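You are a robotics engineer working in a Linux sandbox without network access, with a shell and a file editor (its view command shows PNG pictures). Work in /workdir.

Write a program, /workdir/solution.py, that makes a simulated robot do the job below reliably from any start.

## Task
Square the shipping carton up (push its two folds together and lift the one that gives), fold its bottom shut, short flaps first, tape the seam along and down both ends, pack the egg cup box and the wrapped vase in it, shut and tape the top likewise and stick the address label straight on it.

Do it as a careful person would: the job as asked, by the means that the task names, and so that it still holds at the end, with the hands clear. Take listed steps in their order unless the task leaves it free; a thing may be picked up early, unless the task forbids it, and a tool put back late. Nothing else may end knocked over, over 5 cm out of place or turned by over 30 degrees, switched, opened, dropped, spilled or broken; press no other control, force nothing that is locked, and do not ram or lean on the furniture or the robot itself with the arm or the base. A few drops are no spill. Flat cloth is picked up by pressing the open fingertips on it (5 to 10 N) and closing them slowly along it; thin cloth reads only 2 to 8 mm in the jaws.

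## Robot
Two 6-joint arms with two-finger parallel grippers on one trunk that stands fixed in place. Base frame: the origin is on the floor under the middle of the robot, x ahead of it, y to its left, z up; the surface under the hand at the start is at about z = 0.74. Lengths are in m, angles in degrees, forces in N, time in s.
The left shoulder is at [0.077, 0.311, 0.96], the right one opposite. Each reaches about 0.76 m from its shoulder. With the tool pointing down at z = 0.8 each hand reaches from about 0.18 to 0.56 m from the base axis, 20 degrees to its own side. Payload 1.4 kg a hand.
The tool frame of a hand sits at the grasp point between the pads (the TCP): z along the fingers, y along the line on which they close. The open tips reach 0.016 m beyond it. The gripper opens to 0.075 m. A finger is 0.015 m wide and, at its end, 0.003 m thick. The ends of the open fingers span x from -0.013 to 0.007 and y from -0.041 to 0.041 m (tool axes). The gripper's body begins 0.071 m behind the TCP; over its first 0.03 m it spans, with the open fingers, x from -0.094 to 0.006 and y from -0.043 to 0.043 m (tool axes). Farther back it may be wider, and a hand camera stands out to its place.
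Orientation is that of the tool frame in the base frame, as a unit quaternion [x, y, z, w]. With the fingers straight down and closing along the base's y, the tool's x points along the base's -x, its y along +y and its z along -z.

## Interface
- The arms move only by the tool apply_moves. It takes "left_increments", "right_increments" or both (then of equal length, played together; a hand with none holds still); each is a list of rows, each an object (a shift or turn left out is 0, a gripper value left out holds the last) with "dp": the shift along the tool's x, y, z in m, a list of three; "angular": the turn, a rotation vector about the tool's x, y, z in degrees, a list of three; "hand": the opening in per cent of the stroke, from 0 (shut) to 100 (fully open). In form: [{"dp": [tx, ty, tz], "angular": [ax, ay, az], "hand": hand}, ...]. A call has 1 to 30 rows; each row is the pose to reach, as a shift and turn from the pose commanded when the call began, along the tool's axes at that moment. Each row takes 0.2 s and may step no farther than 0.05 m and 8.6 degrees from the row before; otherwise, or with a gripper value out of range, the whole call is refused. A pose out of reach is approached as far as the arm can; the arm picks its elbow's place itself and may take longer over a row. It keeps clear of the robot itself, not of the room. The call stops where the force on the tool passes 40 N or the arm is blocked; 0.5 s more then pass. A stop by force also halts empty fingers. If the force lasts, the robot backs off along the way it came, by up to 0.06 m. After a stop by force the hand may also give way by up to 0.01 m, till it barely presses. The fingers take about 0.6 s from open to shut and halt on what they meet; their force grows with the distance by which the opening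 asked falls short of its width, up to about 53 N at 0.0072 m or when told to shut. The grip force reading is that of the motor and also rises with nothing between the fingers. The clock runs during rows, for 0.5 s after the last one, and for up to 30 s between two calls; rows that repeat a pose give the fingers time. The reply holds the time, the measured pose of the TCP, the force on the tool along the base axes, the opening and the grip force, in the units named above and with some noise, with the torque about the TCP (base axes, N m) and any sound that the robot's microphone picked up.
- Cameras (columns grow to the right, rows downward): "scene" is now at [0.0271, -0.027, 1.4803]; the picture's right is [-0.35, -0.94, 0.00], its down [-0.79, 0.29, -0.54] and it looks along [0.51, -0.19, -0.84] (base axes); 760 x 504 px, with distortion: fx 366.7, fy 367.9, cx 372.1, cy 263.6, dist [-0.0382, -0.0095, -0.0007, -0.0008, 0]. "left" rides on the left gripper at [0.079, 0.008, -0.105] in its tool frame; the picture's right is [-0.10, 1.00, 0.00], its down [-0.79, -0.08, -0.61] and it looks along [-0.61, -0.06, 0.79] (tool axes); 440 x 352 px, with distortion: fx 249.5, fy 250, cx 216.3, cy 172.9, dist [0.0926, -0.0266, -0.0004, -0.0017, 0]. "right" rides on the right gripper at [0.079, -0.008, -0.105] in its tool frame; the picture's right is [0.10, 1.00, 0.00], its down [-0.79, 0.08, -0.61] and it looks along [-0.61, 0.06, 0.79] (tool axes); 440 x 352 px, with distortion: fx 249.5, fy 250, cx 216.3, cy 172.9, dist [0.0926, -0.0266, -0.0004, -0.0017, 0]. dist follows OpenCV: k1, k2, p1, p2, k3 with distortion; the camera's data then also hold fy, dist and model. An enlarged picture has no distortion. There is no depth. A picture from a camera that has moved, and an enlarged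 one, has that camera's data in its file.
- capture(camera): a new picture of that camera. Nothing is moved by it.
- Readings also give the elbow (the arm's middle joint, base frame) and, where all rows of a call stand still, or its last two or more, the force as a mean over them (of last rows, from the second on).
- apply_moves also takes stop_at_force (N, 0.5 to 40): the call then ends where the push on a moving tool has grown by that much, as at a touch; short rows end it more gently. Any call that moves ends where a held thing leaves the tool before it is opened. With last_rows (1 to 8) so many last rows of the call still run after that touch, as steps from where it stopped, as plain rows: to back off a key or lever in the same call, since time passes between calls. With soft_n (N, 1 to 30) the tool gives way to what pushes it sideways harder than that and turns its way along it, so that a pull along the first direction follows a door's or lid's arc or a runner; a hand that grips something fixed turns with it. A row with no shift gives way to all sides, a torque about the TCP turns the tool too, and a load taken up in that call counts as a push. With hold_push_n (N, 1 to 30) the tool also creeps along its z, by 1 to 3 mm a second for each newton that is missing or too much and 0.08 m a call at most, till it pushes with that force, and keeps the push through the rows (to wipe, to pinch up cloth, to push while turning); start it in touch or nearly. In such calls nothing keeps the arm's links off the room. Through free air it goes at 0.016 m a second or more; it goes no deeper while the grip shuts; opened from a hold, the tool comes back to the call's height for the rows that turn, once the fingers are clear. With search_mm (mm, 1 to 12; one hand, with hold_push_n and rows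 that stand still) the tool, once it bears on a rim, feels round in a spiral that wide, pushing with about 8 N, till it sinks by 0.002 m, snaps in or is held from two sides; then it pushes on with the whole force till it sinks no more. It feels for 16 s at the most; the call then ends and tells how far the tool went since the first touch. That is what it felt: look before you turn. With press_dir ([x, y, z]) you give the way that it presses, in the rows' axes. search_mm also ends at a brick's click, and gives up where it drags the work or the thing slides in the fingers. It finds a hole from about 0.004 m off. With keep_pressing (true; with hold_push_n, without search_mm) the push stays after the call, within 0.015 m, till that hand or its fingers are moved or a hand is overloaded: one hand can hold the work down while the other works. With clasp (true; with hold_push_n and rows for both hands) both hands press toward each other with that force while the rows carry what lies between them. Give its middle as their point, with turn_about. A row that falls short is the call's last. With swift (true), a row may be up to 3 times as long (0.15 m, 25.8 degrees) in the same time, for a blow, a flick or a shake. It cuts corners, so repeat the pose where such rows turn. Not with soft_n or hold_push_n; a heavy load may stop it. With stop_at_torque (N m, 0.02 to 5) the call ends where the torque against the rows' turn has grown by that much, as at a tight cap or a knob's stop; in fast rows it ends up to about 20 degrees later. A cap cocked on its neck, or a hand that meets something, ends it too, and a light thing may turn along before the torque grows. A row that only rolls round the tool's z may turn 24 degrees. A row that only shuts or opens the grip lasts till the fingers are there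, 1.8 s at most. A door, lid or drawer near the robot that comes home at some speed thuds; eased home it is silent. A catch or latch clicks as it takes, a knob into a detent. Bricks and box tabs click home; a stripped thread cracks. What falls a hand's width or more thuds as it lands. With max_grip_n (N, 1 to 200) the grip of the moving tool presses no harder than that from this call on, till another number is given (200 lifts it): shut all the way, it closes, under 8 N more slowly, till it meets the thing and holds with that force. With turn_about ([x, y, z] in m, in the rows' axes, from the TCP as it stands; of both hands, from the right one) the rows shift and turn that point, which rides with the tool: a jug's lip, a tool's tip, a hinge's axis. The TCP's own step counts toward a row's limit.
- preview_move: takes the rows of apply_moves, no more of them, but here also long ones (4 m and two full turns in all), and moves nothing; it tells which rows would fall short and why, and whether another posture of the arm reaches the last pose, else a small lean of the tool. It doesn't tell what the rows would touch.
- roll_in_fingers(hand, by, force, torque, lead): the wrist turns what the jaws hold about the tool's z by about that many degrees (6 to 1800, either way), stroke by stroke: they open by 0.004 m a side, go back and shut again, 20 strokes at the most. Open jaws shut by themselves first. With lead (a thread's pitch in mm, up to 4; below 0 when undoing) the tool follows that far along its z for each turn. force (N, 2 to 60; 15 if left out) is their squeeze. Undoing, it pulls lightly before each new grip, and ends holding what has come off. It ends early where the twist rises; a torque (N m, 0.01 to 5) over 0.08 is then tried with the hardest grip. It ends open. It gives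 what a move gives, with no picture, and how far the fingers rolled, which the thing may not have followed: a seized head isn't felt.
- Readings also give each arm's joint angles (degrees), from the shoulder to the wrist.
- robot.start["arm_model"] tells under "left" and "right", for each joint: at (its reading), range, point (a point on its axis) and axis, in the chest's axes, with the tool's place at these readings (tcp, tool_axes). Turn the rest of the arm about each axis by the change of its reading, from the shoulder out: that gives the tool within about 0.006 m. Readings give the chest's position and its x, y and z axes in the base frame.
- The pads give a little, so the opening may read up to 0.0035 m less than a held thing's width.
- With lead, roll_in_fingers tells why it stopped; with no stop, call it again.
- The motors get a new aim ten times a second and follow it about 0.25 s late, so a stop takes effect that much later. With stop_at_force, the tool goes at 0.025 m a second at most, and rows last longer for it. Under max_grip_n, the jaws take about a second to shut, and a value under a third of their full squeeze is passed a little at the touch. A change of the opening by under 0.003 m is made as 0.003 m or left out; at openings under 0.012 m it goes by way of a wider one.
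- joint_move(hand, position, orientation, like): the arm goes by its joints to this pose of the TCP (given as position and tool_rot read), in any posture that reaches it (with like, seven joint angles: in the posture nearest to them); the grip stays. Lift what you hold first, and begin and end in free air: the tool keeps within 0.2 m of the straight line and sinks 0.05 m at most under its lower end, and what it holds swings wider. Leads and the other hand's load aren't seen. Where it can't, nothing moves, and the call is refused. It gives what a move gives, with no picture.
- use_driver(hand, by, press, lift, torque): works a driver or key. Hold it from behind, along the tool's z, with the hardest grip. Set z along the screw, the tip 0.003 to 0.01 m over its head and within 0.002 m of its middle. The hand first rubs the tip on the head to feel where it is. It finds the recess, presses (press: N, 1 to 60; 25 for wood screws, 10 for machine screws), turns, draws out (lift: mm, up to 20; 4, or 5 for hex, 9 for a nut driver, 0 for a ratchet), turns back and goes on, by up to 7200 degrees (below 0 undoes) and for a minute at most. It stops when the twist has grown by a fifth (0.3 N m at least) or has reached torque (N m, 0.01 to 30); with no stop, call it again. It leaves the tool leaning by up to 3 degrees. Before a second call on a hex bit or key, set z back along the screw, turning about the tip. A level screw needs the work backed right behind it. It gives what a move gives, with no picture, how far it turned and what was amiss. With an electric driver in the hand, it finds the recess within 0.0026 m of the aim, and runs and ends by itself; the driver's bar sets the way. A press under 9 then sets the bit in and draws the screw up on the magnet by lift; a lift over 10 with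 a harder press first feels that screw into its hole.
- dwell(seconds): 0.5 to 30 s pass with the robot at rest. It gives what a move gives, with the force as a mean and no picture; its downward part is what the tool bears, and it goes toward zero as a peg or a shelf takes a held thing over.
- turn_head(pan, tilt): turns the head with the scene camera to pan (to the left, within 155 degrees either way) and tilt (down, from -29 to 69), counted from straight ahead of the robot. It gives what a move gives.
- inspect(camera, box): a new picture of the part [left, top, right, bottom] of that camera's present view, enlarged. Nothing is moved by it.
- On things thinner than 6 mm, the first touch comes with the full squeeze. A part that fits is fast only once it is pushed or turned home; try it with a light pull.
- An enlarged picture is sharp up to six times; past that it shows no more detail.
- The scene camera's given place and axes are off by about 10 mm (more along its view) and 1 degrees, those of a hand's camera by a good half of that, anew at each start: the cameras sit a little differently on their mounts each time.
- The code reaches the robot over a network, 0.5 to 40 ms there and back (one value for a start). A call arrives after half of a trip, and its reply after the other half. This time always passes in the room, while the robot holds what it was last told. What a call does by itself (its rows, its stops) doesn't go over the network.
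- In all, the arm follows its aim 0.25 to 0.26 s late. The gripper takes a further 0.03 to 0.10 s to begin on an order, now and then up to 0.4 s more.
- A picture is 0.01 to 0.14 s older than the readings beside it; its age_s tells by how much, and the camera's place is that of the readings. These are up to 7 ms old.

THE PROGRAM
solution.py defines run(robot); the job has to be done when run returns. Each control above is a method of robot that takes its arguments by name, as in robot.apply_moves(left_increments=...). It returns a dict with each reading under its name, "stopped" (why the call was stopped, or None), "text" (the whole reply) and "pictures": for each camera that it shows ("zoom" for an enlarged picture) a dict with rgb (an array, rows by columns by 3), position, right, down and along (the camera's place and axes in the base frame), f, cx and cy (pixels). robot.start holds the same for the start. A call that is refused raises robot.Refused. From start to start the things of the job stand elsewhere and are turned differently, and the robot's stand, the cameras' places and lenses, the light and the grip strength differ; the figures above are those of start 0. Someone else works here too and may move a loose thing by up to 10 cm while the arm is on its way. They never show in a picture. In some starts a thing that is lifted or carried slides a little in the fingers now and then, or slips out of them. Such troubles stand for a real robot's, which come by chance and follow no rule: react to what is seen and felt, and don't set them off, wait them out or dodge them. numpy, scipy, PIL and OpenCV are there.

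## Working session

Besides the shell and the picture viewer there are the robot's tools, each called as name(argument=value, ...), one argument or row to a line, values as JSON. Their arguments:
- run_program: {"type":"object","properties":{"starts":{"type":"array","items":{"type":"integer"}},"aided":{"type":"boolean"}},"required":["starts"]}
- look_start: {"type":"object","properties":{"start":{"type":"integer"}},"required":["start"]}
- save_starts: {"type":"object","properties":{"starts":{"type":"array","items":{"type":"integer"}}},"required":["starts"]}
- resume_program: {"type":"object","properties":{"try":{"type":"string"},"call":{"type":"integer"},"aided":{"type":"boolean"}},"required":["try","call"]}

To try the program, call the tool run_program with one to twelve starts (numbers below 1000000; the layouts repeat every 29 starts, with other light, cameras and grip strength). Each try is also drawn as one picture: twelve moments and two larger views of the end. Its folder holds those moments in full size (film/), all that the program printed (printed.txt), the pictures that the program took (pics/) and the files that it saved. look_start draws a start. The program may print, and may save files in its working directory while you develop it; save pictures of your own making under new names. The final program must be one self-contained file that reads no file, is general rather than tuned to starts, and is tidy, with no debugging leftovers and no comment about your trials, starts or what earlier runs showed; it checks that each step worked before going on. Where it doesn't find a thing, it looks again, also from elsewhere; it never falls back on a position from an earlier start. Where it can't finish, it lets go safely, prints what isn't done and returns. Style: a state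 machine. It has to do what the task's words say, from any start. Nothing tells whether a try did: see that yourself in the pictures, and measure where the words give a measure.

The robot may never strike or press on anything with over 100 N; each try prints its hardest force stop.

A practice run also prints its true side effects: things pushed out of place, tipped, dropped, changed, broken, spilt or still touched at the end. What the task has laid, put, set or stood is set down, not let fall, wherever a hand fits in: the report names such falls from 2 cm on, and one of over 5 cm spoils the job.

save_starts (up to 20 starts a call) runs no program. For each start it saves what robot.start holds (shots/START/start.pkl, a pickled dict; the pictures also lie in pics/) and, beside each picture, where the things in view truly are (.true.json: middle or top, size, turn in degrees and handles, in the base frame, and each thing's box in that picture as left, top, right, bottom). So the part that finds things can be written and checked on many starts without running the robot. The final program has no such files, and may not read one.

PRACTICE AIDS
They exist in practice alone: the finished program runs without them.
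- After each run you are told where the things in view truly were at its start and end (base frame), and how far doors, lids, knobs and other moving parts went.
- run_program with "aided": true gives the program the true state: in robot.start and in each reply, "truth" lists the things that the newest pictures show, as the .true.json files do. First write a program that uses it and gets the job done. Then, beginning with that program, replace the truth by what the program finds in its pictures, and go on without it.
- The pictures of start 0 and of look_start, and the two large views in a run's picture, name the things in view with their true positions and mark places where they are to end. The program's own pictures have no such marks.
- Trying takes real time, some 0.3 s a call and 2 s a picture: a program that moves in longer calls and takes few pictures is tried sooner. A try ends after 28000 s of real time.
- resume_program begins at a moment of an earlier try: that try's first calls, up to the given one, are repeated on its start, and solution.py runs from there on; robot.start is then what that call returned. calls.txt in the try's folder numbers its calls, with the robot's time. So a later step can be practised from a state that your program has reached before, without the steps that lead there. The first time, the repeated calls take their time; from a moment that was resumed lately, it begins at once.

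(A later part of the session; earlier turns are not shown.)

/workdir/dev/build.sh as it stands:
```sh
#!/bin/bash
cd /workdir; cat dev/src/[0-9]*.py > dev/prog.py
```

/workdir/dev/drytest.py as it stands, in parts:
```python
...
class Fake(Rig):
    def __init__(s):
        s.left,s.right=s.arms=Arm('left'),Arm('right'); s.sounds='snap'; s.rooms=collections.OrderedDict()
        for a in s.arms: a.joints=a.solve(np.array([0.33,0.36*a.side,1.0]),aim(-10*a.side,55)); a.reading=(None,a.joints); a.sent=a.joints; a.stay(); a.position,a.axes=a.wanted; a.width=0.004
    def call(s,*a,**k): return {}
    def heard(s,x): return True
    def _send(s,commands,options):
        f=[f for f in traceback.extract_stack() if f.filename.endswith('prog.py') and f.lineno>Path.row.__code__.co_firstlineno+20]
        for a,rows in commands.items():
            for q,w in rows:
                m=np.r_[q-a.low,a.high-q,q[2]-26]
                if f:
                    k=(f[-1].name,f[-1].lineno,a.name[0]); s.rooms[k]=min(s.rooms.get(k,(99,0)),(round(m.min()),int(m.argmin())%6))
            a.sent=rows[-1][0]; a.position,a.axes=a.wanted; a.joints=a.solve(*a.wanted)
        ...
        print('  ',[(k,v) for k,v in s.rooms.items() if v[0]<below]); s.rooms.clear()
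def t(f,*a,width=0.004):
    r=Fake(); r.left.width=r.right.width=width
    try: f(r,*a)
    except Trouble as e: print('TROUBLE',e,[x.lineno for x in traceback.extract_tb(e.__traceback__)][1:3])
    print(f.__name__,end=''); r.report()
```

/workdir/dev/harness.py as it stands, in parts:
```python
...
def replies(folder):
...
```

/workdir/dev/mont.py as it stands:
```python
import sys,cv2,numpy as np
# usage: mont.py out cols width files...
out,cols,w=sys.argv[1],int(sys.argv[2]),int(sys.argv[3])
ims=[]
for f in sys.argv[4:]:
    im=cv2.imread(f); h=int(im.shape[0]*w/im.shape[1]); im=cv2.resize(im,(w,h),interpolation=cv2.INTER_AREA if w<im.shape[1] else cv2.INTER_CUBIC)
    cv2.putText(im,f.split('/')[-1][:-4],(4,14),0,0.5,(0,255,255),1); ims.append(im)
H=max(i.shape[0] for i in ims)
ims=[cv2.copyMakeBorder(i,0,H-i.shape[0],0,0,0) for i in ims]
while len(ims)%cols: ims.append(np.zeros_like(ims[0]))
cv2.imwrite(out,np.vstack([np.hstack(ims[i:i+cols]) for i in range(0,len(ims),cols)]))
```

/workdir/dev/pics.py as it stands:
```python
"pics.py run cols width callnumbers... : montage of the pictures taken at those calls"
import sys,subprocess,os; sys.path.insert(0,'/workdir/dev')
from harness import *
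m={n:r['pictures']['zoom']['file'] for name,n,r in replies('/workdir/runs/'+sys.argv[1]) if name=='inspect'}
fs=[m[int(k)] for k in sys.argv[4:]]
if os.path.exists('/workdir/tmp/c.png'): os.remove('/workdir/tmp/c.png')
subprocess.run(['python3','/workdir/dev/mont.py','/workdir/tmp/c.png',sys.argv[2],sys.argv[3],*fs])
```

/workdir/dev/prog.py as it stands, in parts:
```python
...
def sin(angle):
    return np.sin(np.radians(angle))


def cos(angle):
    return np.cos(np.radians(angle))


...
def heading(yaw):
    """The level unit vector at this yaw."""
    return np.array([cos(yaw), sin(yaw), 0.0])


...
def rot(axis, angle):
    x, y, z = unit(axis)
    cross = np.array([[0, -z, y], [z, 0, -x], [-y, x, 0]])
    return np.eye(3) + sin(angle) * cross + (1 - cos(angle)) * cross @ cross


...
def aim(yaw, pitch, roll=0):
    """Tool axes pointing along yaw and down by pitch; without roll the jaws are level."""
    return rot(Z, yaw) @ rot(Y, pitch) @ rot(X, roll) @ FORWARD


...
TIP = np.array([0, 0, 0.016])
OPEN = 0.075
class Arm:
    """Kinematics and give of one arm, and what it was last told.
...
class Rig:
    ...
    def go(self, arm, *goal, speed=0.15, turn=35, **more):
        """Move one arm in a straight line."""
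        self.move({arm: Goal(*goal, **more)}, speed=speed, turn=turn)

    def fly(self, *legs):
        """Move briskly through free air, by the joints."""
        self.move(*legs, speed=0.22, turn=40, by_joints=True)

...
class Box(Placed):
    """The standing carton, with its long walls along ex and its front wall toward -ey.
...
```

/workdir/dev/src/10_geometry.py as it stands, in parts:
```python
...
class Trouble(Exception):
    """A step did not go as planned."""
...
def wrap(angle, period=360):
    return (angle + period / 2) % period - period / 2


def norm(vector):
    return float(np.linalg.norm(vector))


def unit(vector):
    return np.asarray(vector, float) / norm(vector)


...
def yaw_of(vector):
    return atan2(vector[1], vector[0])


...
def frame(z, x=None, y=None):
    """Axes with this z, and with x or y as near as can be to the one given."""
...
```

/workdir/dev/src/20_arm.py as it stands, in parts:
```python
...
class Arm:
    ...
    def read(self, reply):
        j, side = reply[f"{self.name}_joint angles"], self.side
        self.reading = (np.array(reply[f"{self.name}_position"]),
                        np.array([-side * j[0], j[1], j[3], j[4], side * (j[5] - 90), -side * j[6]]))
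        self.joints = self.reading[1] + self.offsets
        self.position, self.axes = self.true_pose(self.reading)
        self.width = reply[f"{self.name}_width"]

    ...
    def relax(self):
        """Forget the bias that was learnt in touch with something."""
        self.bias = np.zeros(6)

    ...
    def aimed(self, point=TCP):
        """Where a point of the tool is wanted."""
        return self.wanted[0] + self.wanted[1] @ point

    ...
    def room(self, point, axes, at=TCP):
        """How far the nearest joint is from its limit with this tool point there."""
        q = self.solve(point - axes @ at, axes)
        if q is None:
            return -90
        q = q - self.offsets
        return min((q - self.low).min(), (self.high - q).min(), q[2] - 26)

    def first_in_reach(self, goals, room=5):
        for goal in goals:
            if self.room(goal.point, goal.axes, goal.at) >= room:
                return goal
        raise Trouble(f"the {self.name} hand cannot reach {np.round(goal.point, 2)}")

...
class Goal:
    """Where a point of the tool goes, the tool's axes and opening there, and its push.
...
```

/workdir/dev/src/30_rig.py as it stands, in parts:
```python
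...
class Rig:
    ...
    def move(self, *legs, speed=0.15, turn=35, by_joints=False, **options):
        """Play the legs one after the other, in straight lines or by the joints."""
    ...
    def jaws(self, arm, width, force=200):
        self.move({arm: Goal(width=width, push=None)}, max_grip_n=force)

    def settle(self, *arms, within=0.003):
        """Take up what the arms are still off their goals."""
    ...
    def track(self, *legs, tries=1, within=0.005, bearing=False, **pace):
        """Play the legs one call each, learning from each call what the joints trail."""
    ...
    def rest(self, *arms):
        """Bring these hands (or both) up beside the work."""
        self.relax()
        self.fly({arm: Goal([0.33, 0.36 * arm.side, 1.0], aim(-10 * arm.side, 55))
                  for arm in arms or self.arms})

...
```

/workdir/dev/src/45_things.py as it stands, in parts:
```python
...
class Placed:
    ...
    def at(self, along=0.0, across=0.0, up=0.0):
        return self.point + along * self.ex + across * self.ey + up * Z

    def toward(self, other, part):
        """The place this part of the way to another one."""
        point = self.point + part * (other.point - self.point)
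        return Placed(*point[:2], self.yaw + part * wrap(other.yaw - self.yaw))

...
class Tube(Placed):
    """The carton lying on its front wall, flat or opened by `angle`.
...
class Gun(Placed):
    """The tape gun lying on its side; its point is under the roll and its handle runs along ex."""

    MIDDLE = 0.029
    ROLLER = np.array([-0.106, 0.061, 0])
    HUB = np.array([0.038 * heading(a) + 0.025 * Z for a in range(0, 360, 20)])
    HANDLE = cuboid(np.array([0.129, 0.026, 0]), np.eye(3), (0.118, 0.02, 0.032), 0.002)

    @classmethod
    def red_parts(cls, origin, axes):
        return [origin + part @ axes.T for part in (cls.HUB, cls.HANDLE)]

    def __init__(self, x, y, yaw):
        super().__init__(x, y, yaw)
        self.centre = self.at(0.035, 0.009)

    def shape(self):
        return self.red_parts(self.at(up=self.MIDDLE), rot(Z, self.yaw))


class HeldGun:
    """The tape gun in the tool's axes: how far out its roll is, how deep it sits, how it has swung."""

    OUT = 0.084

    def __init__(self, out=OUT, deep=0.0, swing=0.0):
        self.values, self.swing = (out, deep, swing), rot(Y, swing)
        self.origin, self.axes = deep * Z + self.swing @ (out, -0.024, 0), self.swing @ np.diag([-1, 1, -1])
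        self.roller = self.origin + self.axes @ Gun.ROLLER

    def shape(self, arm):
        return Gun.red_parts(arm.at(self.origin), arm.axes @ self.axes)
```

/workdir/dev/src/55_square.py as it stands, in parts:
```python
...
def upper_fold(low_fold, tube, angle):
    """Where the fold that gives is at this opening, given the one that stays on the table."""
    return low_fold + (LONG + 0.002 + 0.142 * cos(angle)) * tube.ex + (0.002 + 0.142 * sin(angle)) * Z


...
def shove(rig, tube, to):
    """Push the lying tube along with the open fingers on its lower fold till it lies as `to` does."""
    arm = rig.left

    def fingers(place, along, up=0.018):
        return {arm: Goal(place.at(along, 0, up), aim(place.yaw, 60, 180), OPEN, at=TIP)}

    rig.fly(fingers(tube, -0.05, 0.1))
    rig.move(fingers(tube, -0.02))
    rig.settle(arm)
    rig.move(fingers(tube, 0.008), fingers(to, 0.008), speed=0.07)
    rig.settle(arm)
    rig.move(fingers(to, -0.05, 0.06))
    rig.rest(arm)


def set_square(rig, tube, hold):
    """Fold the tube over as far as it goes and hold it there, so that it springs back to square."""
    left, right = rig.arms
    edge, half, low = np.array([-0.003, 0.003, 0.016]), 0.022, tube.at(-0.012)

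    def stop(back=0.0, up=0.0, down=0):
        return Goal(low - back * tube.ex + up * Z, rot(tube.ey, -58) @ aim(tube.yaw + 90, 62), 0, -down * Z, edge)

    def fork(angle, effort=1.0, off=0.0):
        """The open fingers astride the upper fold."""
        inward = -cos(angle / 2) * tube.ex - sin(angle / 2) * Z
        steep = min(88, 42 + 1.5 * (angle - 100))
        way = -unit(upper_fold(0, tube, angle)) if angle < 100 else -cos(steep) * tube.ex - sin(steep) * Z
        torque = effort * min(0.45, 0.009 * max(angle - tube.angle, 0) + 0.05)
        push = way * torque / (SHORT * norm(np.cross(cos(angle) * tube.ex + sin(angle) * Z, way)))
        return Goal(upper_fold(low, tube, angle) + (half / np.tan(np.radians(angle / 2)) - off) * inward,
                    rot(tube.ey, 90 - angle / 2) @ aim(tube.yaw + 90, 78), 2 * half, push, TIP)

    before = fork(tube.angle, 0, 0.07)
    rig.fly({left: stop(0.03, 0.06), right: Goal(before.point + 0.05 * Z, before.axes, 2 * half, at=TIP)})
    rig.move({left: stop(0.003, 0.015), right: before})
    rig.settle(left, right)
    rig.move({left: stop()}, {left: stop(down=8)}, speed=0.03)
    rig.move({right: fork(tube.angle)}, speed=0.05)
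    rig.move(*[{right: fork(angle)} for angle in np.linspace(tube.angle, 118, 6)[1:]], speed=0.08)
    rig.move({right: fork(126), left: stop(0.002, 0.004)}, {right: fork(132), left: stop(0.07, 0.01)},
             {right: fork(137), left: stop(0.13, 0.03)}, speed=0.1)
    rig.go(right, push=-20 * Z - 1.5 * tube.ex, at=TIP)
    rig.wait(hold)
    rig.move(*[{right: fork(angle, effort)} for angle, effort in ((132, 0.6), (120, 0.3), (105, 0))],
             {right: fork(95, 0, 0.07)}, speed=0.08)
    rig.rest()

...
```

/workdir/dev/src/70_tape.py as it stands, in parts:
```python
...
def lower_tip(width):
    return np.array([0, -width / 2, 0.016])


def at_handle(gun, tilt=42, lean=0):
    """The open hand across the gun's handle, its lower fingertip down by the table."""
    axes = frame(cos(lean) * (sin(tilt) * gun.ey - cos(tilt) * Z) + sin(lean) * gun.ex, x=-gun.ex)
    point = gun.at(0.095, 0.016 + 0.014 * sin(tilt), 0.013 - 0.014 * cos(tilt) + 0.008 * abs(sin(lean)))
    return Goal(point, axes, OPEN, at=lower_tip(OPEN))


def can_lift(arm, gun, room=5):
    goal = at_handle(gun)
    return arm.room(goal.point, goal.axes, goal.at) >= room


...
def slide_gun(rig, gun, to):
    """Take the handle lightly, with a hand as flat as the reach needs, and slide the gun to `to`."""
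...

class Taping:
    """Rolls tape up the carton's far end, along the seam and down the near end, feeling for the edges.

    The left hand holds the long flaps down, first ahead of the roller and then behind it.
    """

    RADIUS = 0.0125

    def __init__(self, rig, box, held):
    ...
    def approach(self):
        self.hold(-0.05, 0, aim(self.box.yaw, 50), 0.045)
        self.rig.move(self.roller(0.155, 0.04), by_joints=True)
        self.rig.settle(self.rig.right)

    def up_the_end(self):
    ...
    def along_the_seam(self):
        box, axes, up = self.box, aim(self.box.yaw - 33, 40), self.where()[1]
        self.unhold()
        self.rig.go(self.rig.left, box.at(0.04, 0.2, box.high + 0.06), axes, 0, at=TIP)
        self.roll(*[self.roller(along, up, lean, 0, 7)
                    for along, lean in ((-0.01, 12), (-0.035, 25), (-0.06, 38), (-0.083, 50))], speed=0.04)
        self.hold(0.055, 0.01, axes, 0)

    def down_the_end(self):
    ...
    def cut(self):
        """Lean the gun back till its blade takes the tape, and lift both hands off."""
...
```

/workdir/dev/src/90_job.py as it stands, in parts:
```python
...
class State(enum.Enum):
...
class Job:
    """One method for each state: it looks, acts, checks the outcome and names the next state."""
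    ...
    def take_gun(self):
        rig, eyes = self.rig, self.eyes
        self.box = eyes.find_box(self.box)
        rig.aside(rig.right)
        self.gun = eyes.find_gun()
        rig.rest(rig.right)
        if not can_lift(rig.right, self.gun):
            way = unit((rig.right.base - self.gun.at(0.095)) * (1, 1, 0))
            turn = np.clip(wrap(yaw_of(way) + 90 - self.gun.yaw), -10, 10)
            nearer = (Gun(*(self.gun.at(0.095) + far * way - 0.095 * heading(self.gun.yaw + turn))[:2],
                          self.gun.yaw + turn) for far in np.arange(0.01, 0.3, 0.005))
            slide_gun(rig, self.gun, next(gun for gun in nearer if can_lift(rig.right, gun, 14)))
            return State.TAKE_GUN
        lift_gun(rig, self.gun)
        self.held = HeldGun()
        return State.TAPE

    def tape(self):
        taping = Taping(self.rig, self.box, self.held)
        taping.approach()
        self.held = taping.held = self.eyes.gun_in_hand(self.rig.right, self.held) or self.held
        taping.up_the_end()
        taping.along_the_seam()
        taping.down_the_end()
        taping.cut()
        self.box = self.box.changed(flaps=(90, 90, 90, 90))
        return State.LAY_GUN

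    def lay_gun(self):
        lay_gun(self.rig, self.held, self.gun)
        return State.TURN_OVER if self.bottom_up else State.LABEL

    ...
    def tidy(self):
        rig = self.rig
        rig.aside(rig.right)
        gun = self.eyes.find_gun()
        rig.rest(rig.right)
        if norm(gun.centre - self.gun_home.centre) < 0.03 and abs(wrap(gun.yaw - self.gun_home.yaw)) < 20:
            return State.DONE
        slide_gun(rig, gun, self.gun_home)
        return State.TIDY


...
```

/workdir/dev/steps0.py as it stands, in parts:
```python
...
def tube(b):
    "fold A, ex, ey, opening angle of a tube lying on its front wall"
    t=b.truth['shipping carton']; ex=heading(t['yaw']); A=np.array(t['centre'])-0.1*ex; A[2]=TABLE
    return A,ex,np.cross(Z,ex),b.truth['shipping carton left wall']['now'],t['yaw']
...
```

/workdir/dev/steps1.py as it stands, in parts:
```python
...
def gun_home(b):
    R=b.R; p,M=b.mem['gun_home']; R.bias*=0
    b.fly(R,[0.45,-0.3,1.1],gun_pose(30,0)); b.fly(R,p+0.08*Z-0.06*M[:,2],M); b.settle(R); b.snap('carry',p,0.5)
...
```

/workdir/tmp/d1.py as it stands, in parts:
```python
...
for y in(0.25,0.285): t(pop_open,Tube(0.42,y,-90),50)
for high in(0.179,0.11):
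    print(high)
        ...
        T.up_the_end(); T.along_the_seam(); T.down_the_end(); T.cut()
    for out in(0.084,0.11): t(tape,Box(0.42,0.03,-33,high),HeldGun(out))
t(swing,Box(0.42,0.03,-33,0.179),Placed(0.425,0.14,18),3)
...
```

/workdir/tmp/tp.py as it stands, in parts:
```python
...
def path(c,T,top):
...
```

resume_program(
  try="097_start15",
  call=260,
  aided=true,
)

```text
start 15: the program ran to its end; ended at 498 s after 93 calls; force stops 0; side effects: none; picture: runs/100_start15/film.png
truly, at the start (base frame, m): shipping carton middle [0.42, -0.001, 0.742], turned -103.0 degrees; egg cup box middle [0.478, 0.163, 0.763], turned -175.0 degrees; shipping carton inside top [0.374, 0.01, 0.813], turned -103.0 degrees; wrapped vase middle [0.602, 0.184, 0.762], turned 80.0 degrees; address label middle [0.362, -0.315, 0.815], turned -98.0 degrees; shipping carton back bottom flap middle [0.302, -0.117, 0.751], turned to 0.0 degrees (shut 90.0, open 0.0); shipping carton back wall middle [0.388, -0.137, 0.751], turned to 178.0 degrees (shut 90.0, open 0.0); shipping carton front bottom flap middle [0.334, 0.02, 0.742], turned to 0.0 degrees (shut 90.0, open 0.0); shipping carton left bottom flap middle [0.344, 0.048, 0.748], turned to 0.0 degrees (shut 90.0, open 0.0); shipping carton back top flap middle [0.475, -0.157, 0.751], turned to 0.0 degrees (shut 90.0, open 0.0); shipping carton left wall middle [0.427, 0.029, 0.748], turned to 2.0 degrees (shut 90.0, open 0.0); label feeder middle [0.388, -0.319, 0.777], turned -98.0 degrees; shipping carton front top flap middle [0.507, -0.021, 0.742], turned to 0.0 degrees (shut 90.0, open 0.0); shipping carton left top flap middle [0.51, 0.01, 0.748], turned to 0.0 degrees (shut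 90.0, open 0.0); red tape gun middle [0.562, -0.418, 0.769], turned 102.0 degrees
truly, at the end (base frame, m): shipping carton middle [0.379, -0.032, 0.864], turned -33.0 degrees; egg cup box middle [0.31, 0.575, 0.763], turned -139.0 degrees; wrapped vase middle [0.419, 0.488, 0.762], turned 41.0 degrees; address label middle [0.362, -0.315, 0.815], turned -98.0 degrees; shipping carton left wall middle [0.334, 0.082, 0.864], turned to 87.9 degrees (shut 90.0, open 0.0); shipping carton left bottom flap middle [0.364, 0.062, 0.913], turned to 91.0 degrees (shut 90.0, open 0.0); shipping carton back bottom flap middle [0.445, 0.062, 0.939], turned to 53.0 degrees (shut 90.0, open 0.0); shipping carton back wall middle [0.461, 0.086, 0.864], turned to 92.1 degrees (shut 90.0, open 0.0); label feeder middle [0.388, -0.319, 0.777], turned -98.0 degrees; shipping carton left top flap middle [0.334, 0.082, 0.779], turned to -0.0 degrees (shut 90.0, open 0.0); shipping carton front bottom flap middle [0.394, -0.008, 0.939], turned to 53.1 degrees (shut 90.0, open 0.0); shipping carton back top flap middle [0.46, 0.085, 0.775], turned to 1.2 degrees (shut 90.0, open 0.0); shipping carton right bottom flap middle [0.476, -0.008, 0.914], turned to 88.7 degrees (shut 90.0, open 0.0)
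truly, parts that move: shipping carton back bottom flap turns from 90 (shut) to 0 (open) degrees: 0 at the start, 0 to 53 on the way, 53 at the end; shipping carton back wall turns from 90 (shut) to 0 (open) degrees: 178 at the start, 92.1 to 178 on the way, 92.1 at the end; shipping carton front bottom flap turns from 90 (shut) to 0 (open) degrees: 0 at the start, 0 to 53.1 on the way, 53.1 at the end; shipping carton left bottom flap turns from 90 (shut) to 0 (open) degrees: 0 at the start, 0 to 91 on the way, 91 at the end; shipping carton back top flap turns from 90 (shut) to 0 (open) degrees: 0 at the start, 0 to 1.2 on the way, 1.2 at the end; shipping carton left wall turns from 90 (shut) to 0 (open) degrees: 2 at the start, 2 to 87.9 on the way, 87.9 at the end; shipping carton front top flap turns from 90 (shut) to 0 (open) degrees: 0 at the start, 0 to 1.3 on the way, 1.3 at the end; shipping carton left top flap turns from 90 (shut) to 0 (open) degrees: 0 at the start, 0 to 0 on the way, -0 at the end
resumed 097_start15/ck260_TAKE_GUN_381.9.state
(array([ 0.562, -0.418]), 102.0)
(0.045, 0) 0.05 5 (array([ 0.532, -0.417]), 85.0)
(0.045, 0) -0.05 5 (array([ 0.567, -0.422]), 95.0)
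(0.005, -0.03) -0.05 5 (array([ 0.603, -0.428]), 95.0)
(0.005, -0.03) 0.05 5 (array([ 0.591, -0.423]), 94.0)
(0.005, -0.03) -0.05 3.5 (array([ 0.619, -0.428]), 94.0)
(0.045, 0) 0.05 3.5 (array([ 0.584, -0.428]), 75.0)
```

```bash
cd /workdir; grep drag_gun runs/100_start15/trace.txt | cut -c1-110 | sed -n '1,12p;24,48p'
```

```text
265 drag_gun:9 | r [0.542,-0.422,0.867] d[-4,2,-7] r2 F[-3,1,0] w0.0
266 drag_gun:9 | r [0.538,-0.423,0.807] d[-8,2,-7] r2 F[0,0,-1] w0.0
267 drag_gun:9 | r [0.541,-0.423,0.826] d[3,-1,-1] r1 F[1,0,0] w0.0
268 drag_gun:9 | r [0.541,-0.423,0.827] d[4,-1,0] r1 F[2,0,-1] w0.0
269 drag_gun:9 | r [0.538,-0.422,0.828] d[0,0,1] r0 F[3,-1,0] w0.0
270 drag_gun:10 | r [0.542,-0.424,0.794] d[-4,1,0] r1 F[0,-2,5] w0.0
271 drag_gun:11 | r [0.518,-0.421,0.793] d[-4,-1,-1] r1 F[2,-1,6] w0.0
272 drag_gun:11 | r [0.496,-0.415,0.793] d[-1,1,-1] r0 F[3,-1,5] w0.0
273 drag_gun:11 | r [0.496,-0.415,0.793] d[-2,1,-1] r0 F[3,-2,4] w0.0
274 drag_gun:12 | r [0.499,-0.414,0.794] d[2,2,0] r1 F[1,1,3] w0.0
275 drag_gun:13 | r [0.502,-0.415,0.874] d[5,1,0] r1 F[0,0,-1] w0.0
281 drag_gun:9 | r [0.508,-0.421,0.868] d[-5,1,-6] r1 F[-2,0,1] w0.0
298 drag_gun:9 | r [0.509,-0.389,0.808] d[-9,1,-6] r2 F[0,0,1] w0.0
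299 drag_gun:9 | r [0.511,-0.389,0.827] d[2,0,0] r0 F[1,0,1] w0.0
300 drag_gun:10 | r [0.519,-0.39,0.794] d[2,0,0] r0 F[-2,-1,8] w0.0
301 drag_gun:11 | r [0.548,-0.395,0.795] d[6,-1,1] r1 F[-4,0,3] w0.0
302 drag_gun:11 | r [0.569,-0.399,0.795] d[2,0,1] r1 F[-4,0,4] w0.0
303 drag_gun:11 | r [0.569,-0.399,0.795] d[2,0,1] r0 F[-4,1,4] w0.0
304 drag_gun:12 | r [0.568,-0.399,0.794] d[1,-1,0] r0 F[-1,-1,4] w0.0
305 drag_gun:13 | r [0.567,-0.4,0.869] d[0,-1,-5] r0 F[0,1,-2] w0.0
311 drag_gun:9 | r [0.546,-0.395,0.866] d[-6,1,-8] r2 F[-2,0,-1] w0.0
312 drag_gun:9 | r [0.542,-0.395,0.805] d[-10,1,-9] r2 F[-1,-1,1] w0.0
313 drag_gun:9 | r [0.546,-0.395,0.824] d[3,-1,-3] r1 F[1,0,-2] w0.0
314 drag_gun:9 | r [0.546,-0.395,0.829] d[3,-1,2] r1 F[0,-1,-1] w0.0
315 drag_gun:9 | r [0.543,-0.394,0.828] d[0,0,0] r0 F[0,-1,-1] w0.0
316 drag_gun:10 | r [0.546,-0.396,0.791] d[-6,0,-3] r1 F[-2,-1,6] w0.0
317 drag_gun:11 | r [0.507,-0.387,0.782] d[-21,5,-12] r4 F[1,0,0] w0.0
318 drag_gun:11 | r [0.471,-0.38,0.766] d[-32,8,-28] r8 F[4,0,0] w0.0
319 drag_gun:11 | r [0.469,-0.38,0.77] d[-33,7,-24] r8 F[2,0,-1] w0.0
320 drag_gun:12 | r [0.479,-0.382,0.777] d[-24,5,-17] r5 F[2,0,-1] w0.0
321 drag_gun:13 | r [0.507,-0.387,0.875] d[4,0,1] r1 F[0,0,-1] w0.0
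327 drag_gun:9 | r [0.537,-0.389,0.868] d[-4,2,-6] r1 F[-2,1,-1] w0.0
328 drag_gun:9 | r [0.531,-0.389,0.806] d[-10,2,-8] r3 F[0,0,1] w0.0
329 drag_gun:9 | r [0.533,-0.39,0.825] d[1,0,-2] r0 F[0,0,-1] w0.0
330 drag_gun:10 | r [0.545,-0.392,0.795] d[4,-1,1] r1 F[-1,1,4] w0.0
331 drag_gun:11 | r [0.57,-0.396,0.796] d[4,-1,2] r1 F[-2,0,1] w0.0
332 drag_gun:11 | r [0.594,-0.4,0.796] d[4,-1,2] r1 F[-4,0,2] w0.0
```

```bash
cd /workdir; grep find_gun runs/100_start15/trace.txt; python3 - <<'E'
p='dev/drytest.py'; s=open(p).read()
s=s.replace("int(m.argmin())%6)","'0- 1- 2- 3- 4- 5- 0+ 1+ 2+ 3+ 4+ 5+ E'.split()[m.argmin()])").replace("(99,0)","(99,'')"); open(p,'w').write(s)

p='dev/src/55_square.py'; s=open(p).read()
s=s.replace("""    edge, half, low = np.array([-0.003, 0.003, 0.016]), 0.022, tube.at(-0.012)""","""    edge, low = np.array([-0.003, 0.003, 0.016]), tube.at(-0.012)""")
s=s.replace('''        """The open fingers astride the upper fold."""''','''        """The open fingers astride the upper fold; they part as it widens."""''')
s=s.replace("""        return Goal(upper_fold(low, tube, angle) + (half / np.tan(np.radians(angle / 2)) - off) * inward,
                    rot(tube.ey, 90 - angle / 2) @ aim(tube.yaw + 90, 78), 2 * half, push, TIP)""","""        return Goal(upper_fold(low, tube, angle) + (0.025 * cos(angle / 2) - off) * inward,
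                    rot(tube.ey, 90 - angle / 2) @ aim(tube.yaw + 90, 78), 0.05 * sin(angle / 2), push, TIP)""")
s=s.replace("before.axes, 2 * half, at=TIP)})","before.axes, before.width, at=TIP)})")
s=s.replace("np.linspace(tube.angle, 118, 6)[1:]], speed=0.08)","np.linspace(tube.angle, 118, 8)[1:]], speed=0.06)")
s=s.replace("def fingers(place, along, up=0.018):","def fingers(place, along, up=0.012):")
s=s.replace("rig.move(fingers(tube, 0.008), fingers(to, 0.008), speed=0.07)","rig.track(*[fingers(tube.toward(to, part), 0.003) for part in (0, 0.15, 0.4, 0.7, 1)], speed=0.07)")
s=s.replace("""    rig.settle(arm)
    rig.move(fingers(to, -0.05, 0.06))""","""    rig.move(fingers(to, -0.05, 0.06))""")
open(p,'w').write(s)

p='dev/src/70_tape.py'; s=open(p).read()
a=s.index("def at_handle"); b=s.index("class Taping")
new='''def at_handle(gun, tilt):
    """The open hand across the gun's handle, its lower fingertip down by the table."""
    point = gun.at(HeldGun.OUT, 0.016 + 0.014 * sin(tilt), 0.013 - 0.014 * cos(tilt))
    return Goal(point, frame(sin(tilt) * gun.ey - cos(tilt) * Z, x=-gun.ex), OPEN, at=lower_tip(OPEN))


def handle_tilt(arm, gun, most=35, room=5):
    """The least tilt at which the hand reaches the handle, or None.

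    Up to 35 degrees, the handle turns flat in the jaws when it is lifted.
    """
    for tilt in np.linspace(31, most, 5):
        goal = at_handle(gun, tilt)
        if arm.room(goal.point, goal.axes, goal.at) >= room:
            return tilt
    return None


def drag_gun(rig, gun, shift, turn):
    """Press a fingertip on the roll and slide the gun; pressed off its middle, it turns as it goes."""
    arm, way = rig.right, unit(shift)
    aside = np.clip(turn / (8500 * norm(shift)), -0.04, 0.04) * np.cross(way, Z)
    start = gun.at(0.004, 0.002, Gun.TOP) + aside - 0.012 * way
    yaw = yaw_of(start - arm.base)
    axes = arm.first_in_reach([Goal(max(start, start + shift, key=lambda point: norm(point - arm.base)),
                                    aim(yaw, pitch), at=TIP) for pitch in range(55, 10, -5)]).axes

    def tip(part, up=0.0, press=0.0, pull=0.0):
        return {arm: Goal(start + part * shift + up * Z, axes, 0, pull * way - press * Z, TIP)}

    rig.fly(tip(0, 0.08))
    rig.move(tip(0, 0.02))
    rig.settle(arm)
    rig.move(tip(0), tip(0, 0, 4.5), speed=0.04)
    rig.track(*[tip(part, 0, 4.5, 2.7) for part in (0.5, 1, 1)], speed=0.04, bearing=True)
    rig.move(tip(1, 0, 4.5))
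    rig.relax()
    rig.move(tip(1), tip(1, 0.08), speed=0.08)
    rig.rest(arm)


def leave_handle(rig, gun):
    arm = rig.right
    point = arm.aimed(lower_tip(0.04)) + 0.002 * Z
    rig.move(*[{arm: Goal(point, width=width, at=lower_tip(width))} for width in (0.045, 0.055, 0.065, OPEN)],
             speed=0.03, max_grip_n=200)
    rig.move(*[{arm: Goal(arm.aimed() - back * gun.ey + up * Z)}
               for back, up in ((0.02, 0.012), (0.05, 0.085), (0.13, 0.18))], speed=0.1)
    rig.rest(arm)


def lift_gun(rig, gun, tilt):
    arm, goal = rig.right, at_handle(gun, tilt)

    def short_of(back, up):
        return {arm: Goal(goal.point - back * gun.ey + up * Z, goal.axes, OPEN, at=goal.at)}

    rig.fly({arm: Goal([0.5, -0.38, 0.98], aim(0, 45), OPEN)}, short_of(0.055, 0.09))
    rig.move(short_of(0.025, 0.022), speed=0.1)
    rig.settle(arm)
    rig.track(short_of(0.02, 0.004), short_of(0.01, 0.001), short_of(0, 0), tries=2, within=0.003, speed=0.04)
    rig.move(*[{arm: Goal(goal.point, width=width, push=-3 * Z, at=lower_tip(width))}
               for width in (0.066, 0.057, 0.048, 0.042)], speed=0.02)
    rig.jaws(arm, 0)
    if not 0.016 < arm.width < 0.048:
        leave_handle(rig, gun)
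        raise Trouble("the fingers missed the tape gun's handle")
    start = arm.aimed()
    arm.weight, arm.weight_at = 3.7, np.array([0.085, -0.018, 0.005])
    rig.go(arm, start + 0.07 * Z - 0.025 * gun.ey, speed=0.06)
    if arm.width > 0.03:
        rig.go(arm, start + 0.004 * Z, speed=0.04)
        arm.weight = 0
        leave_handle(rig, gun)
        raise Trouble("the tape gun's handle does not turn flat in the jaws")
    rig.go(arm, start + 0.15 * Z - 0.07 * gun.ey, speed=0.08)
    rig.fly({arm: Goal([0.5, -0.25, 1.05], aim(40, 0))})


def lay_gun(rig, held, place, tilt):
    """Stand the gun on the edge of its roll, let it sink onto its side and let go."""
    arm = rig.right
    axes = rot(place.ex, tilt) @ rot(Z, place.yaw) @ held.axes.T
    handle = held.axes.T @ -held.origin + (0, Gun.RADIUS, Gun.MIDDLE)

    def tilted(angle, up=0.0, back=0.0, **more):
        point = place.at(0, -Gun.RADIUS - back, up) + rot(place.ex, angle) @ rot(Z, place.yaw) @ handle
        return {arm: Goal(point, axes, **more)}

    rig.relax()
    rig.fly({arm: Goal([0.45, -0.3, 1.08], aim(30, 0))}, tilted(tilt, 0.1, 0.03))
    rig.settle(arm)
    rig.move(tilted(tilt, 0.035), speed=0.06)
    rig.settle(arm)
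    rig.move(tilted(tilt, 0.012), speed=0.03)
    arm.weight = 0
    arm.relax()
    rig.move(tilted(tilt, 0.005, push=Z), speed=0.03)
    rig.jaws(arm, 0, force=6)
    rig.move(tilted(tilt / 2, push=0.5 * Z), tilted(0), speed=0.03)
    leave_handle(rig, place)


'''
s=s[:a]+new+s[b:]; open(p,'w').write(s)
p='dev/src/45_things.py'; s=open(p).read()
s=s.replace("    MIDDLE = 0.029\n","    RADIUS, MIDDLE, TOP = 0.055, 0.029, 0.054\n").replace("OUT = 0.084","OUT = 0.095"); open(p,'w').write(s)
p='dev/src/90_job.py'; s=open(p).read()
a=s.index("        if not can_lift(rig.right"); b=s.index("    def tape(self)")
s=s[:a]+'''        tilt = handle_tilt(rig.right, self.gun)
        if not tilt:
            drag_gun(rig, self.gun, *self.pull_for(self.gun))
            return State.TAKE_GUN
        lift_gun(rig, self.gun, tilt)
        self.held = HeldGun()
        return State.TAPE

    def pull_for(self, gun):
        """The shift and turn that bring the gun's handle within reach."""
        arm = self.rig.right
        way = unit((arm.base - gun.point) * (1, 1, 0))
        for far in np.arange(0.02, 0.075, 0.01):
            turn = np.clip(wrap(yaw_of(way) + 85 - gun.yaw), -340 * far, 340 * far)
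            if handle_tilt(arm, Gun(*(gun.point + far * way)[:2], gun.yaw + turn), room=20):
                break
        return far * way, turn

'''+s[b:]
s=s.replace('''        lay_gun(self.rig, self.held, self.gun)
''','''        arm, grip = self.rig.right, self.held.values[0] - HeldGun.OUT
        parts = (0,) if self.bottom_up else np.linspace(1, 0, 11)
        for place in (self.gun.toward(self.gun_home, part) for part in parts):
            tilt = handle_tilt(arm, Gun(*place.at(grip)[:2], place.yaw), 42, 8)
            if tilt:
                break
        lay_gun(self.rig, self.held, place, tilt or 46)
''')
s=s.replace("        slide_gun(rig, gun, self.gun_home)\n","        drag_gun(rig, gun, self.gun_home.point - gun.point, wrap(self.gun_home.yaw - gun.yaw))\n")
open(p,'w').write(s)
p='tmp/d1.py'; s=open(p).read()
s=s[:s.index("    if can_lift")]+'''    from types import SimpleNamespace as N
    J=N(rig=Fake()); print(k,end=' ')
    for i in range(4):
        tilt=handle_tilt(Arm('right'),G)
        if tilt: break
        sh,tu=Job.pull_for(J,G); print('pull',round(norm(sh),2),round(tu),end=' '); t(drag_gun,G,sh,tu); G=Gun(*(G.point+sh)[:2],G.yaw+tu)
    t(lift_gun,G,tilt,width=0.022); t(lay_gun,HeldGun(0.12),G,42,width=0.022)
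'''
s=s.replace("for out in(0.084,0.11)","for out in(0.095,0.12)")
s=s.replace("for high in","for y in(0.125,0.14): t(set_square,Tube(0.42,y,-90,40),1)\nt(shove,Tube(0.42,0.26,-90,40),Tube(0.42,0.125,-90))\nfor high in")
open(p,'w').write(s)
E
dev/build.sh; python3 tmp/d1.py
```

```text
263 find_gun ([0.538, -0.38], -79) err [-9.0, 5.0] -1.0
279 find_gun ([0.518, -0.377], -95) err [-8.0, 4.0] -0.2
295 find_gun ([0.547, -0.383], -86) err [-9.0, 5.0] -0.8
309 find_gun ([0.581, -0.389], -85) err [-10.0, 5.0] -0.3
325 find_gun ([0.571, -0.384], -86) err [-9.0, 4.0] -0.2
339 find_gun ([0.599, -0.389], -87) err [-9.0, 5.0] -0.8
353 find_gun ([0.575, -0.387], -105) err [-9.0, 5.0] -0.1
pop_open   []
pop_open   [(('pop_open', 1364, 'l'), (3, '3+'))]
set_square   []
set_square   []
shove   []
0.179
fold_short_flaps   []
swivel   [(('swivel', 1496, 'l'), (-2, 'E'))]
fold_long_flaps   []
tape   [(('roll', 1704, 'r'), (1, '0+')), (('down_the_end', 1755, 'r'), (1, '0+')), (('down_the_end', 1761, 'r'), (1, '0+')), (('cut', 1779, 'r'), (1, '0+')), (('cut', 1783, 'r'), (1, '0+'))]
tape   [(('roll', 1704, 'r'), (1, '0+')), (('down_the_end', 1755, 'r'), (1, '0+')), (('down_the_end', 1761, 'r'), (1, '0+')), (('cut', 1779, 'r'), (1, '0+')), (('cut', 1783, 'r'), (1, '0+'))]
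0.11
fold_short_flaps   []
swivel   []
fold_long_flaps   []
tape   [(('roll', 1704, 'r'), (1, '0+')), (('down_the_end', 1755, 'r'), (1, '0+')), (('down_the_end', 1761, 'r'), (1, '0+')), (('cut', 1779, 'r'), (1, '0+')), (('cut', 1783, 'r'), (1, '0+'))]
tape   [(('roll', 1704, 'r'), (1, '0+')), (('down_the_end', 1755, 'r'), (1, '0+')), (('down_the_end', 1761, 'r'), (1, '0+')), (('cut', 1779, 'r'), (1, '0+')), (('cut', 1783, 'r'), (1, '0+'))]
swing   []
turn_over   [(('turn_over', 1561, 'l'), (1, '5+')), (('turn_over', 1562, 'l'), (1, '5+')), (('turn_over', 1568, 'l'), (6, '4-'))]
lay_in   []
lay_in   []
swivel   []
swing   []
peel_label   []
peel_label   []
peel_label   [(('peel_label', 1814, 'r'), (1, '5+')), (('peel_label', 1815, 'r'), (1, '5+')), (('peel_label', 1817, 'r'), (1, '5+')), (('peel_label', 1820, 'r'), (5, '5+')), (('peel_label', 1821, 'r'), (4, '5+')), (('peel_label', 1825, 'r'), (6, '5+'))]
peel_label   []
peel_label   [(('peel_label', 1814, 'r'), (1, '5+')), (('peel_label', 1815, 'r'), (1, '5+')), (('peel_label', 1817, 'r'), (1, '5+')), (('peel_label', 1820, 'r'), (5, '5+')), (('peel_label', 1821, 'r'), (3, '5+')), (('peel_label', 1825, 'r'), (5, '5+'))]
peel_label   []
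lay_label   []
0 pull 0.03 -10 drag_gun   []
lift_gun   []
lay_gun   []
18 lift_gun   []
lay_gun   []
19 lift_gun   []
lay_gun   []
2 pull 0.07 19 drag_gun   []
pull 0.04 0 TROUBLE the right hand cannot reach [ 0.7  -0.3   0.89] [1608, 405]
drag_gun   []
lift_gun   []
lay_gun   []
22 pull 0.07 -12 drag_gun   []
pull 0.05 0 drag_gun   [(('drag_gun', 1608, 'r'), (5, 'E'))]
lift_gun   [(('lift_gun', 1638, 'r'), (7, 'E'))]
lay_gun   []
26 pull 0.07 17 TROUBLE the right hand cannot reach [ 0.81 -0.17  0.79] [1602, 242]
drag_gun   []
pull 0.07 0 TROUBLE the right hand cannot reach [ 0.74 -0.21  0.88] [1608, 405]
drag_gun   []
lift_gun   []
lay_gun   []
3 pull 0.04 -14 drag_gun   []
lift_gun   []
lay_gun   []
4 pull 0.03 -10 drag_gun   [(('drag_gun', 1608, 'r'), (-1, 'E'))]
lift_gun   []
lay_gun   []
8 pull 0.07 19 drag_gun   []
lift_gun   [(('lift_gun', 1638, 'r'), (7, 'E'))]
lay_gun   []
11 lift_gun   []
lay_gun   []
```

```bash
cd /workdir; grep -h "find_gun\|find_label\|find_item\|item_under" runs/097_start15/trace.txt runs/097_start0/trace.txt | head -20; python3 - <<'E'
import sys; sys.path.insert(0,'/workdir/dev')
from harness import *
from prog import *
for name,n,r in replies('runs/100_start15'):
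    for t in r.get('truth') or []:
        if t['name']=='red tape gun' and n in(263,295,353):
            u=heading(t['yaw']+180); d=np.array(t['handles'][0])-t['centre']; print(n,t,d@u,d@np.cross(Z,u))
E
python3 dev/pics.py 100_start15 2 750 263 353
```

```text
35 find_gun ([0.538, -0.38], -79) err [-9.0, 5.0] -1.0
37 find_label ([0.358, -0.314], -8) err [-4.0, 1.0] -0.4
42 find_item ([0.479, 0.165], 4) egg cup box err [1.0, 2.0] -0.5
44 find_item ([0.603, 0.185], 78) wrapped vase err [1.0, 1.0] -1.5
46 item_under ([0.474, 0.163], 4) egg cup box err [-4.0, -0.0] -0.8
57 item_under ([0.31, 0.58], 40) egg cup box err [0.0, 5.0] -0.6
62 find_item ([0.603, 0.185], 78) wrapped vase err [1.0, 1.0] -1.5
67 item_under ([0.605, 0.183], 79) wrapped vase err [3.0, -1.0] -0.9
80 item_under ([0.418, 0.492], 41) wrapped vase err [-1.0, 4.0] 0.2
264 find_gun ([0.538, -0.381], -79) err [-9.0, 5.0] -0.8
35 find_gun ([0.562, -0.385], -67) err [-9.0, -1.0] -1.0
37 find_label ([0.31, -0.352], 13) err [-7.0, -1.0] -0.8
42 find_item ([0.436, 0.177], 122) egg cup box err [1.0, 1.0] -1.0
44 find_item ([0.607, 0.136], 6) wrapped vase err [2.0, -1.0] -0.8
47 item_under ([0.433, 0.181], 122) egg cup box err [-2.0, 5.0] -0.7
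61 item_under ([0.31, 0.581], 40) egg cup box err [-2.0, 1.0] -0.1
66 find_item ([0.607, 0.136], 6) wrapped vase err [2.0, -1.0] -0.7
68 item_under ([0.603, 0.138], 6) wrapped vase err [-2.0, 1.0] -0.9
79 item_under ([0.418, 0.488], 40) wrapped vase err [1.0, 2.0] 0.5
263 {'name': 'red tape gun', 'centre': [0.562, -0.418, 0.769], 'size': [0.307, 0.125, 0.058], 'yaw': 102.0, 'tilt': 0, 'foot_top_z': [0.74, 0.798], 'handles': [[0.598, -0.506, 0.769]]} 0.09356180973401423 0.016917084834454088
295 {'name': 'red tape gun', 'centre': [0.567, -0.422, 0.769], 'size': [0.307, 0.125, 0.058], 'yaw': 95.0, 'tilt': 0, 'foot_top_z': [0.74, 0.798], 'handles': [[0.592, -0.513, 0.769]]} 0.09283261109504032 0.01697369486225679
```

View /workdir/tmp/c.png

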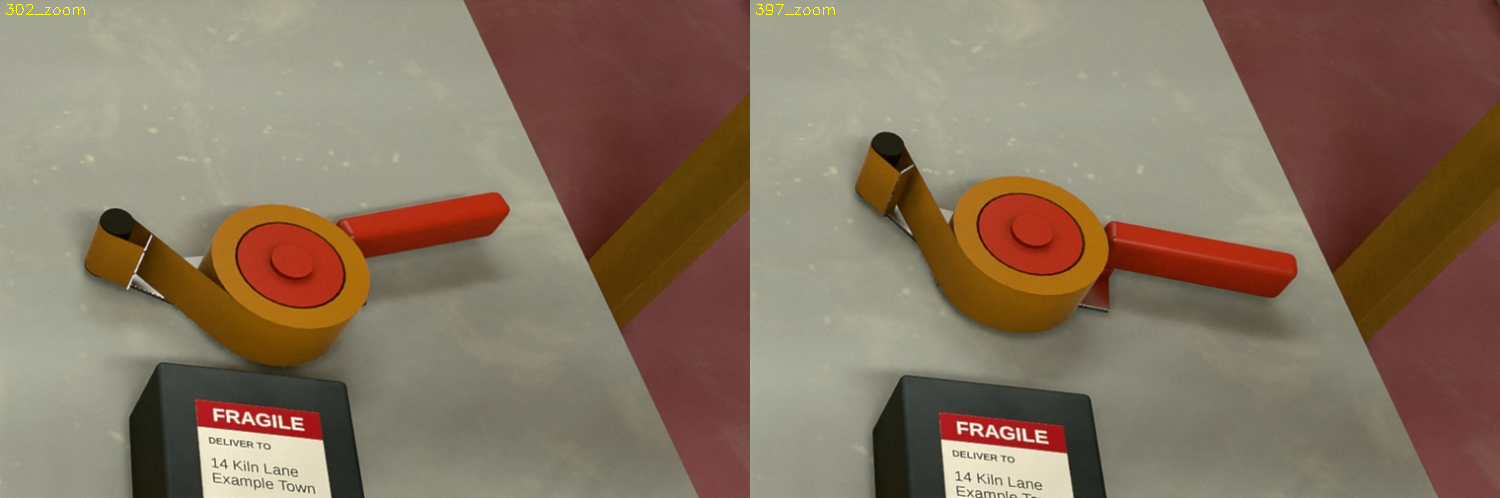

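```bash
cd /workdir; python3 - <<'E'
p='dev/src/70_tape.py'; s=open(p).read()
a=s.index("    start = gun.at(0.004"); b=s.index("def leave_handle")
s=s[:a]+'''    outward = unit((gun.point - arm.base) * (1, 1, 0))
    lead = shift if way @ outward > 0 else 0
    goal = arm.first_in_reach([Goal(gun.at(0.004, 0, Gun.TOP) + aside + along * way + lead,
                                    aim(yaw_of(outward), pitch, 90), at=TIP)
                               for along in (-0.022, 0.022, 0.032) for pitch in range(55, 19, -5)], room=4)

    def tip(part, up=0.0, press=0.0, pull=0.0):
        point = goal.point - lead + part * shift + up * (Z - outward / 2)
        return {arm: Goal(point, goal.axes, 0, pull * way - press * Z, TIP)}

    rig.fly(tip(0, 0.08))
    rig.move(tip(0, 0.02))
    rig.settle(arm)
    rig.move(tip(0), tip(0, 0, 7), speed=0.04)
    rig.track(*[tip(part, 0, 7, 3.3) for part in (0.5, 1, 1)], speed=0.04, bearing=True)
    rig.move(tip(1, 0, 7))
    rig.relax()
    rig.move(tip(1), tip(1, 0.08), speed=0.08)
    rig.rest(arm)


'''+s[b:]
s=s.replace("8500 * norm(shift)","7000 * norm(shift)")
open(p,'w').write(s)
p='dev/src/90_job.py'; s=open(p).read()
s=s.replace("np.clip(wrap(yaw_of(way) + 85 - gun.yaw), -340 * far, 340 * far)","np.clip(wrap(yaw_of(way) + 85 - gun.yaw), -280 * far, 0)")
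open(p,'w').write(s)
p='dev/drytest.py'; s=open(p).read()
s=s.replace("a.width=0.004\n","a.width=0.004; a.lo,a.hi=a.low,a.high\n",1).replace("m=np.r_[q-a.low,a.high-q,q[2]-26]","m=np.r_[q-a.lo,a.hi-q,q[2]-26]")
s=s.replace("def t(f,","""def least(f,*a,width=0.004):
    r=Fake(); r.left.width=r.right.width=width
    for arm in r.arms: arm.low=arm.low-30; arm.high=arm.high+30
    try: f(r,*a)
    except Trouble as e: return (-99,'')
    k=min(r.rooms,key=r.rooms.get); return r.rooms[k]+(k[1],k[2])
def t(f,""")
open(p,'w').write(s)
E
dev/build.sh; cat > tmp/d2.py <<'E'
import sys; sys.path.insert(0,'/workdir/dev')
from drytest import *
def tape(r,box,held):
    r.fly({r.right:Goal([0.5,-0.25,1.05],aim(40,0))}); T=Taping(r,box,held); T.approach(); w=T.where
    T.where=lambda:(w()[0]-0.01*(w()[1]>0.01 and w()[0]>0.11),w()[1]-0.01*(w()[0]<-0.112))
    T.up_the_end(); T.along_the_seam(); T.down_the_end(); T.cut()
for x,y,yaw in ((0.42,0.03,-33),(0.44,0.02,-33),(0.45,0.0,-33),(0.45,0.02,-40),(0.46,0.0,-40),(0.44,-0.01,-40),(0.46,-0.01,-28)):
    print(x,y,yaw,[least(tape,Box(x,y,yaw,h),HeldGun(o,0,s)) for h,o,s in((0.179,0.12,8),(0.179,0.095,-5),(0.11,0.095,0))],[least(fold_long_flaps,Box(x,y,yaw,h),1) for h in(0.179,0.11)])
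E
python3 tmp/d2.py; python3 tmp/d1.py | sed -n '/^lay_label/,$p' | tr '\n' ' ' | sed 's/  */ /g'
```

```text
0.42 0.03 -33 [(-22, '0+', 1781, 'r'), (-22, '0+', 1781, 'r'), (-21, '0+', 1781, 'r')] [(18, '0+', 1521, 'r'), (18, '0+', 1521, 'r')]
0.44 0.02 -33 [(-18, '0+', 1781, 'r'), (-19, '0+', 1781, 'r'), (-18, '0+', 1781, 'r')] [(21, '0+', 1521, 'r'), (21, '0+', 1521, 'r')]
0.45 0.0 -33 [(-16, '0+', 1781, 'r'), (-17, '0+', 1781, 'r'), (-16, '0+', 1781, 'r')] [(25, '0+', 1521, 'r'), (25, '0+', 1521, 'r')]
0.45 0.02 -40 [(-99, ''), (-99, ''), (-16, '0+', 1781, 'r')] [(3, '3+', 1517, 'l'), (20, '0+', 1521, 'r')]
0.46 0.0 -40 [(-99, ''), (-99, ''), (-14, '0+', 1781, 'r')] [(-7, 'E', 1517, 'l'), (23, '0+', 1521, 'r')]
0.44 -0.01 -40 [(-17, '0+', 1781, 'r'), (-18, '0+', 1781, 'r'), (-17, '0+', 1781, 'r')] [(13, '3+', 1517, 'l'), (22, '0+', 1521, 'r')]
0.46 -0.01 -28 [(-14, '0+', 1781, 'r'), (-15, '0+', 1781, 'r'), (-14, '0+', 1781, 'r')] [(29, '0+', 1521, 'r'), (29, '0+', 1521, 'r')]
lay_label [] 0 pull 0.03 -8 drag_gun [] lift_gun [] lay_gun [] 18 lift_gun [] lay_gun [] 19 lift_gun [] lay_gun [] 2 pull 0.07 0 drag_gun [(('drag_gun', 1613, 'r'), (3, 'E'))] lift_gun [] lay_gun [] 22 pull 0.07 -12 drag_gun [] pull 0.05 0 drag_gun [(('drag_gun', 1613, 'r'), (6, 'E'))] lift_gun [(('lift_gun', 1640, 'r'), (7, 'E'))] lay_gun [] 26 pull 0.07 0 drag_gun [] pull 0.07 0 drag_gun [] lift_gun [] lay_gun [] 3 pull 0.05 -14 drag_gun [] lift_gun [] lay_gun [] 4 pull 0.04 -10 drag_gun [] lift_gun [] lay_gun [] 8 pull 0.07 0 drag_gun [] lift_gun [] lay_gun [] 11 lift_gun [] lay_gun [] 
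```

```bash
cd /workdir; grep -n "def \|class " dev/steps1.py dev/steps3.py | head -50; sed -n '/^class Tap/,/^def [a-z_]*(b,/p' dev/steps1.py | head -60; sed -n '/^def tape_down/,/^def /p' dev/steps1.py
```

```text
dev/steps1.py:2:def pose(b):
dev/steps1.py:9:def park(b,*hs):
dev/steps1.py:11:def swivel(b,to,yaw_to):
dev/steps1.py:13:    def on(t,dz=0,grip=None):
dev/steps1.py:20:def long_flaps(b,hold=10,dbg=True):
dev/steps1.py:22:    def on(x,z,f=0):
dev/steps1.py:28:    def rep(t='l'):
dev/steps1.py:40:def hold(b,s,M,grip,side=0,f=14):
dev/steps1.py:44:def unhold(b):
dev/steps1.py:46:def tape_start(b,rep):
dev/steps1.py:53:def tape_end(b,rep):
dev/steps1.py:58:def tape_down(b,rep,al=52):
dev/steps1.py:69:def taping_report(b):
dev/steps1.py:71:    def rep(t):
dev/steps1.py:75:def cut(b,rep):
dev/steps1.py:83:def gun_home(b):
dev/steps1.py:90:def twist(b,to,yaw_to,f=3):
dev/steps1.py:92:    def on(t,dz=0,f=0):
dev/steps1.py:101:def clasp(c,yaw,pitch,g,gap=0,f=0,b=None,half=0.0745):
dev/steps1.py:106:def turn_over(b,to=(0.43,0.0),f=9,g=32,dbg=True):
dev/steps1.py:109:    def rep(t):
dev/steps1.py:112:    def side(p,yaw,gap=0,f=0): return {k:Goal(p+k.sg*(0.0765+gap)*heading(yaw+90),aim(yaw-58*k.sg,40),0,push=-k.sg*f*heading(yaw+90),at=TIP) for k in(L,R)}
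dev/steps3.py:2:def tape_start(b,rep,depth=0.05):
dev/steps3.py:14:def tape_down(b,rep,al=55,depth=0.068):
dev/steps3.py:26:def label_frame(b):
dev/steps3.py:28:def take_label(b,pitch=45,roll=90,deep=0.014):
dev/steps3.py:39:def stick_label(b,pitch=35):
dev/steps3.py:41:    def rep(t): b.snap(t,T+0.03*Z,0.3); print(t,b.tr('address label'))
dev/steps3.py:53:def pop(b,pitchL=50,leans=(18,0),forces=(12,16,20),lift=0.025):
dev/steps3.py:62:    def both(f,dz,lean):
dev/steps3.py:64:    def rep(t):
def tape_down(b,rep,al=52):
    L,R=b.L,b.R; c,ex,ey,top,yaw=b.mem['box']; at,where=taper(b)
    s,z0,_=where()[0]; z=z0
    b.move({R:at(s,z0,al,0,4)})
    while z>z0-0.009 and s>-0.16:
        s-=0.006; b.track({R:at(s,z0,al,0,4)},speed=0.03,bearing=True); z=where()[0][1]
    s=where()[0][0]; rep('drop')
    b.move({R:at(s-0.003,z0-0.02,al,0,2)},{R:at(s-0.003,z0-0.03,al,-1,1)},speed=0.03); rep('below')
    b.move({R:at(s-0.003,z0-0.033,al,-4.5)},speed=0.03); rep('turned'); s,z,_=where()[0]
    if z>z0-0.02: print('climbed'); return
    b.track(*[{R:at(s,k,al+3,-5)} for k in np.linspace(z,z0-0.075,3)[1:]],speed=0.03,bearing=True); rep('down'); b.mem['end']=where()[0]
def taping_report(b):
```

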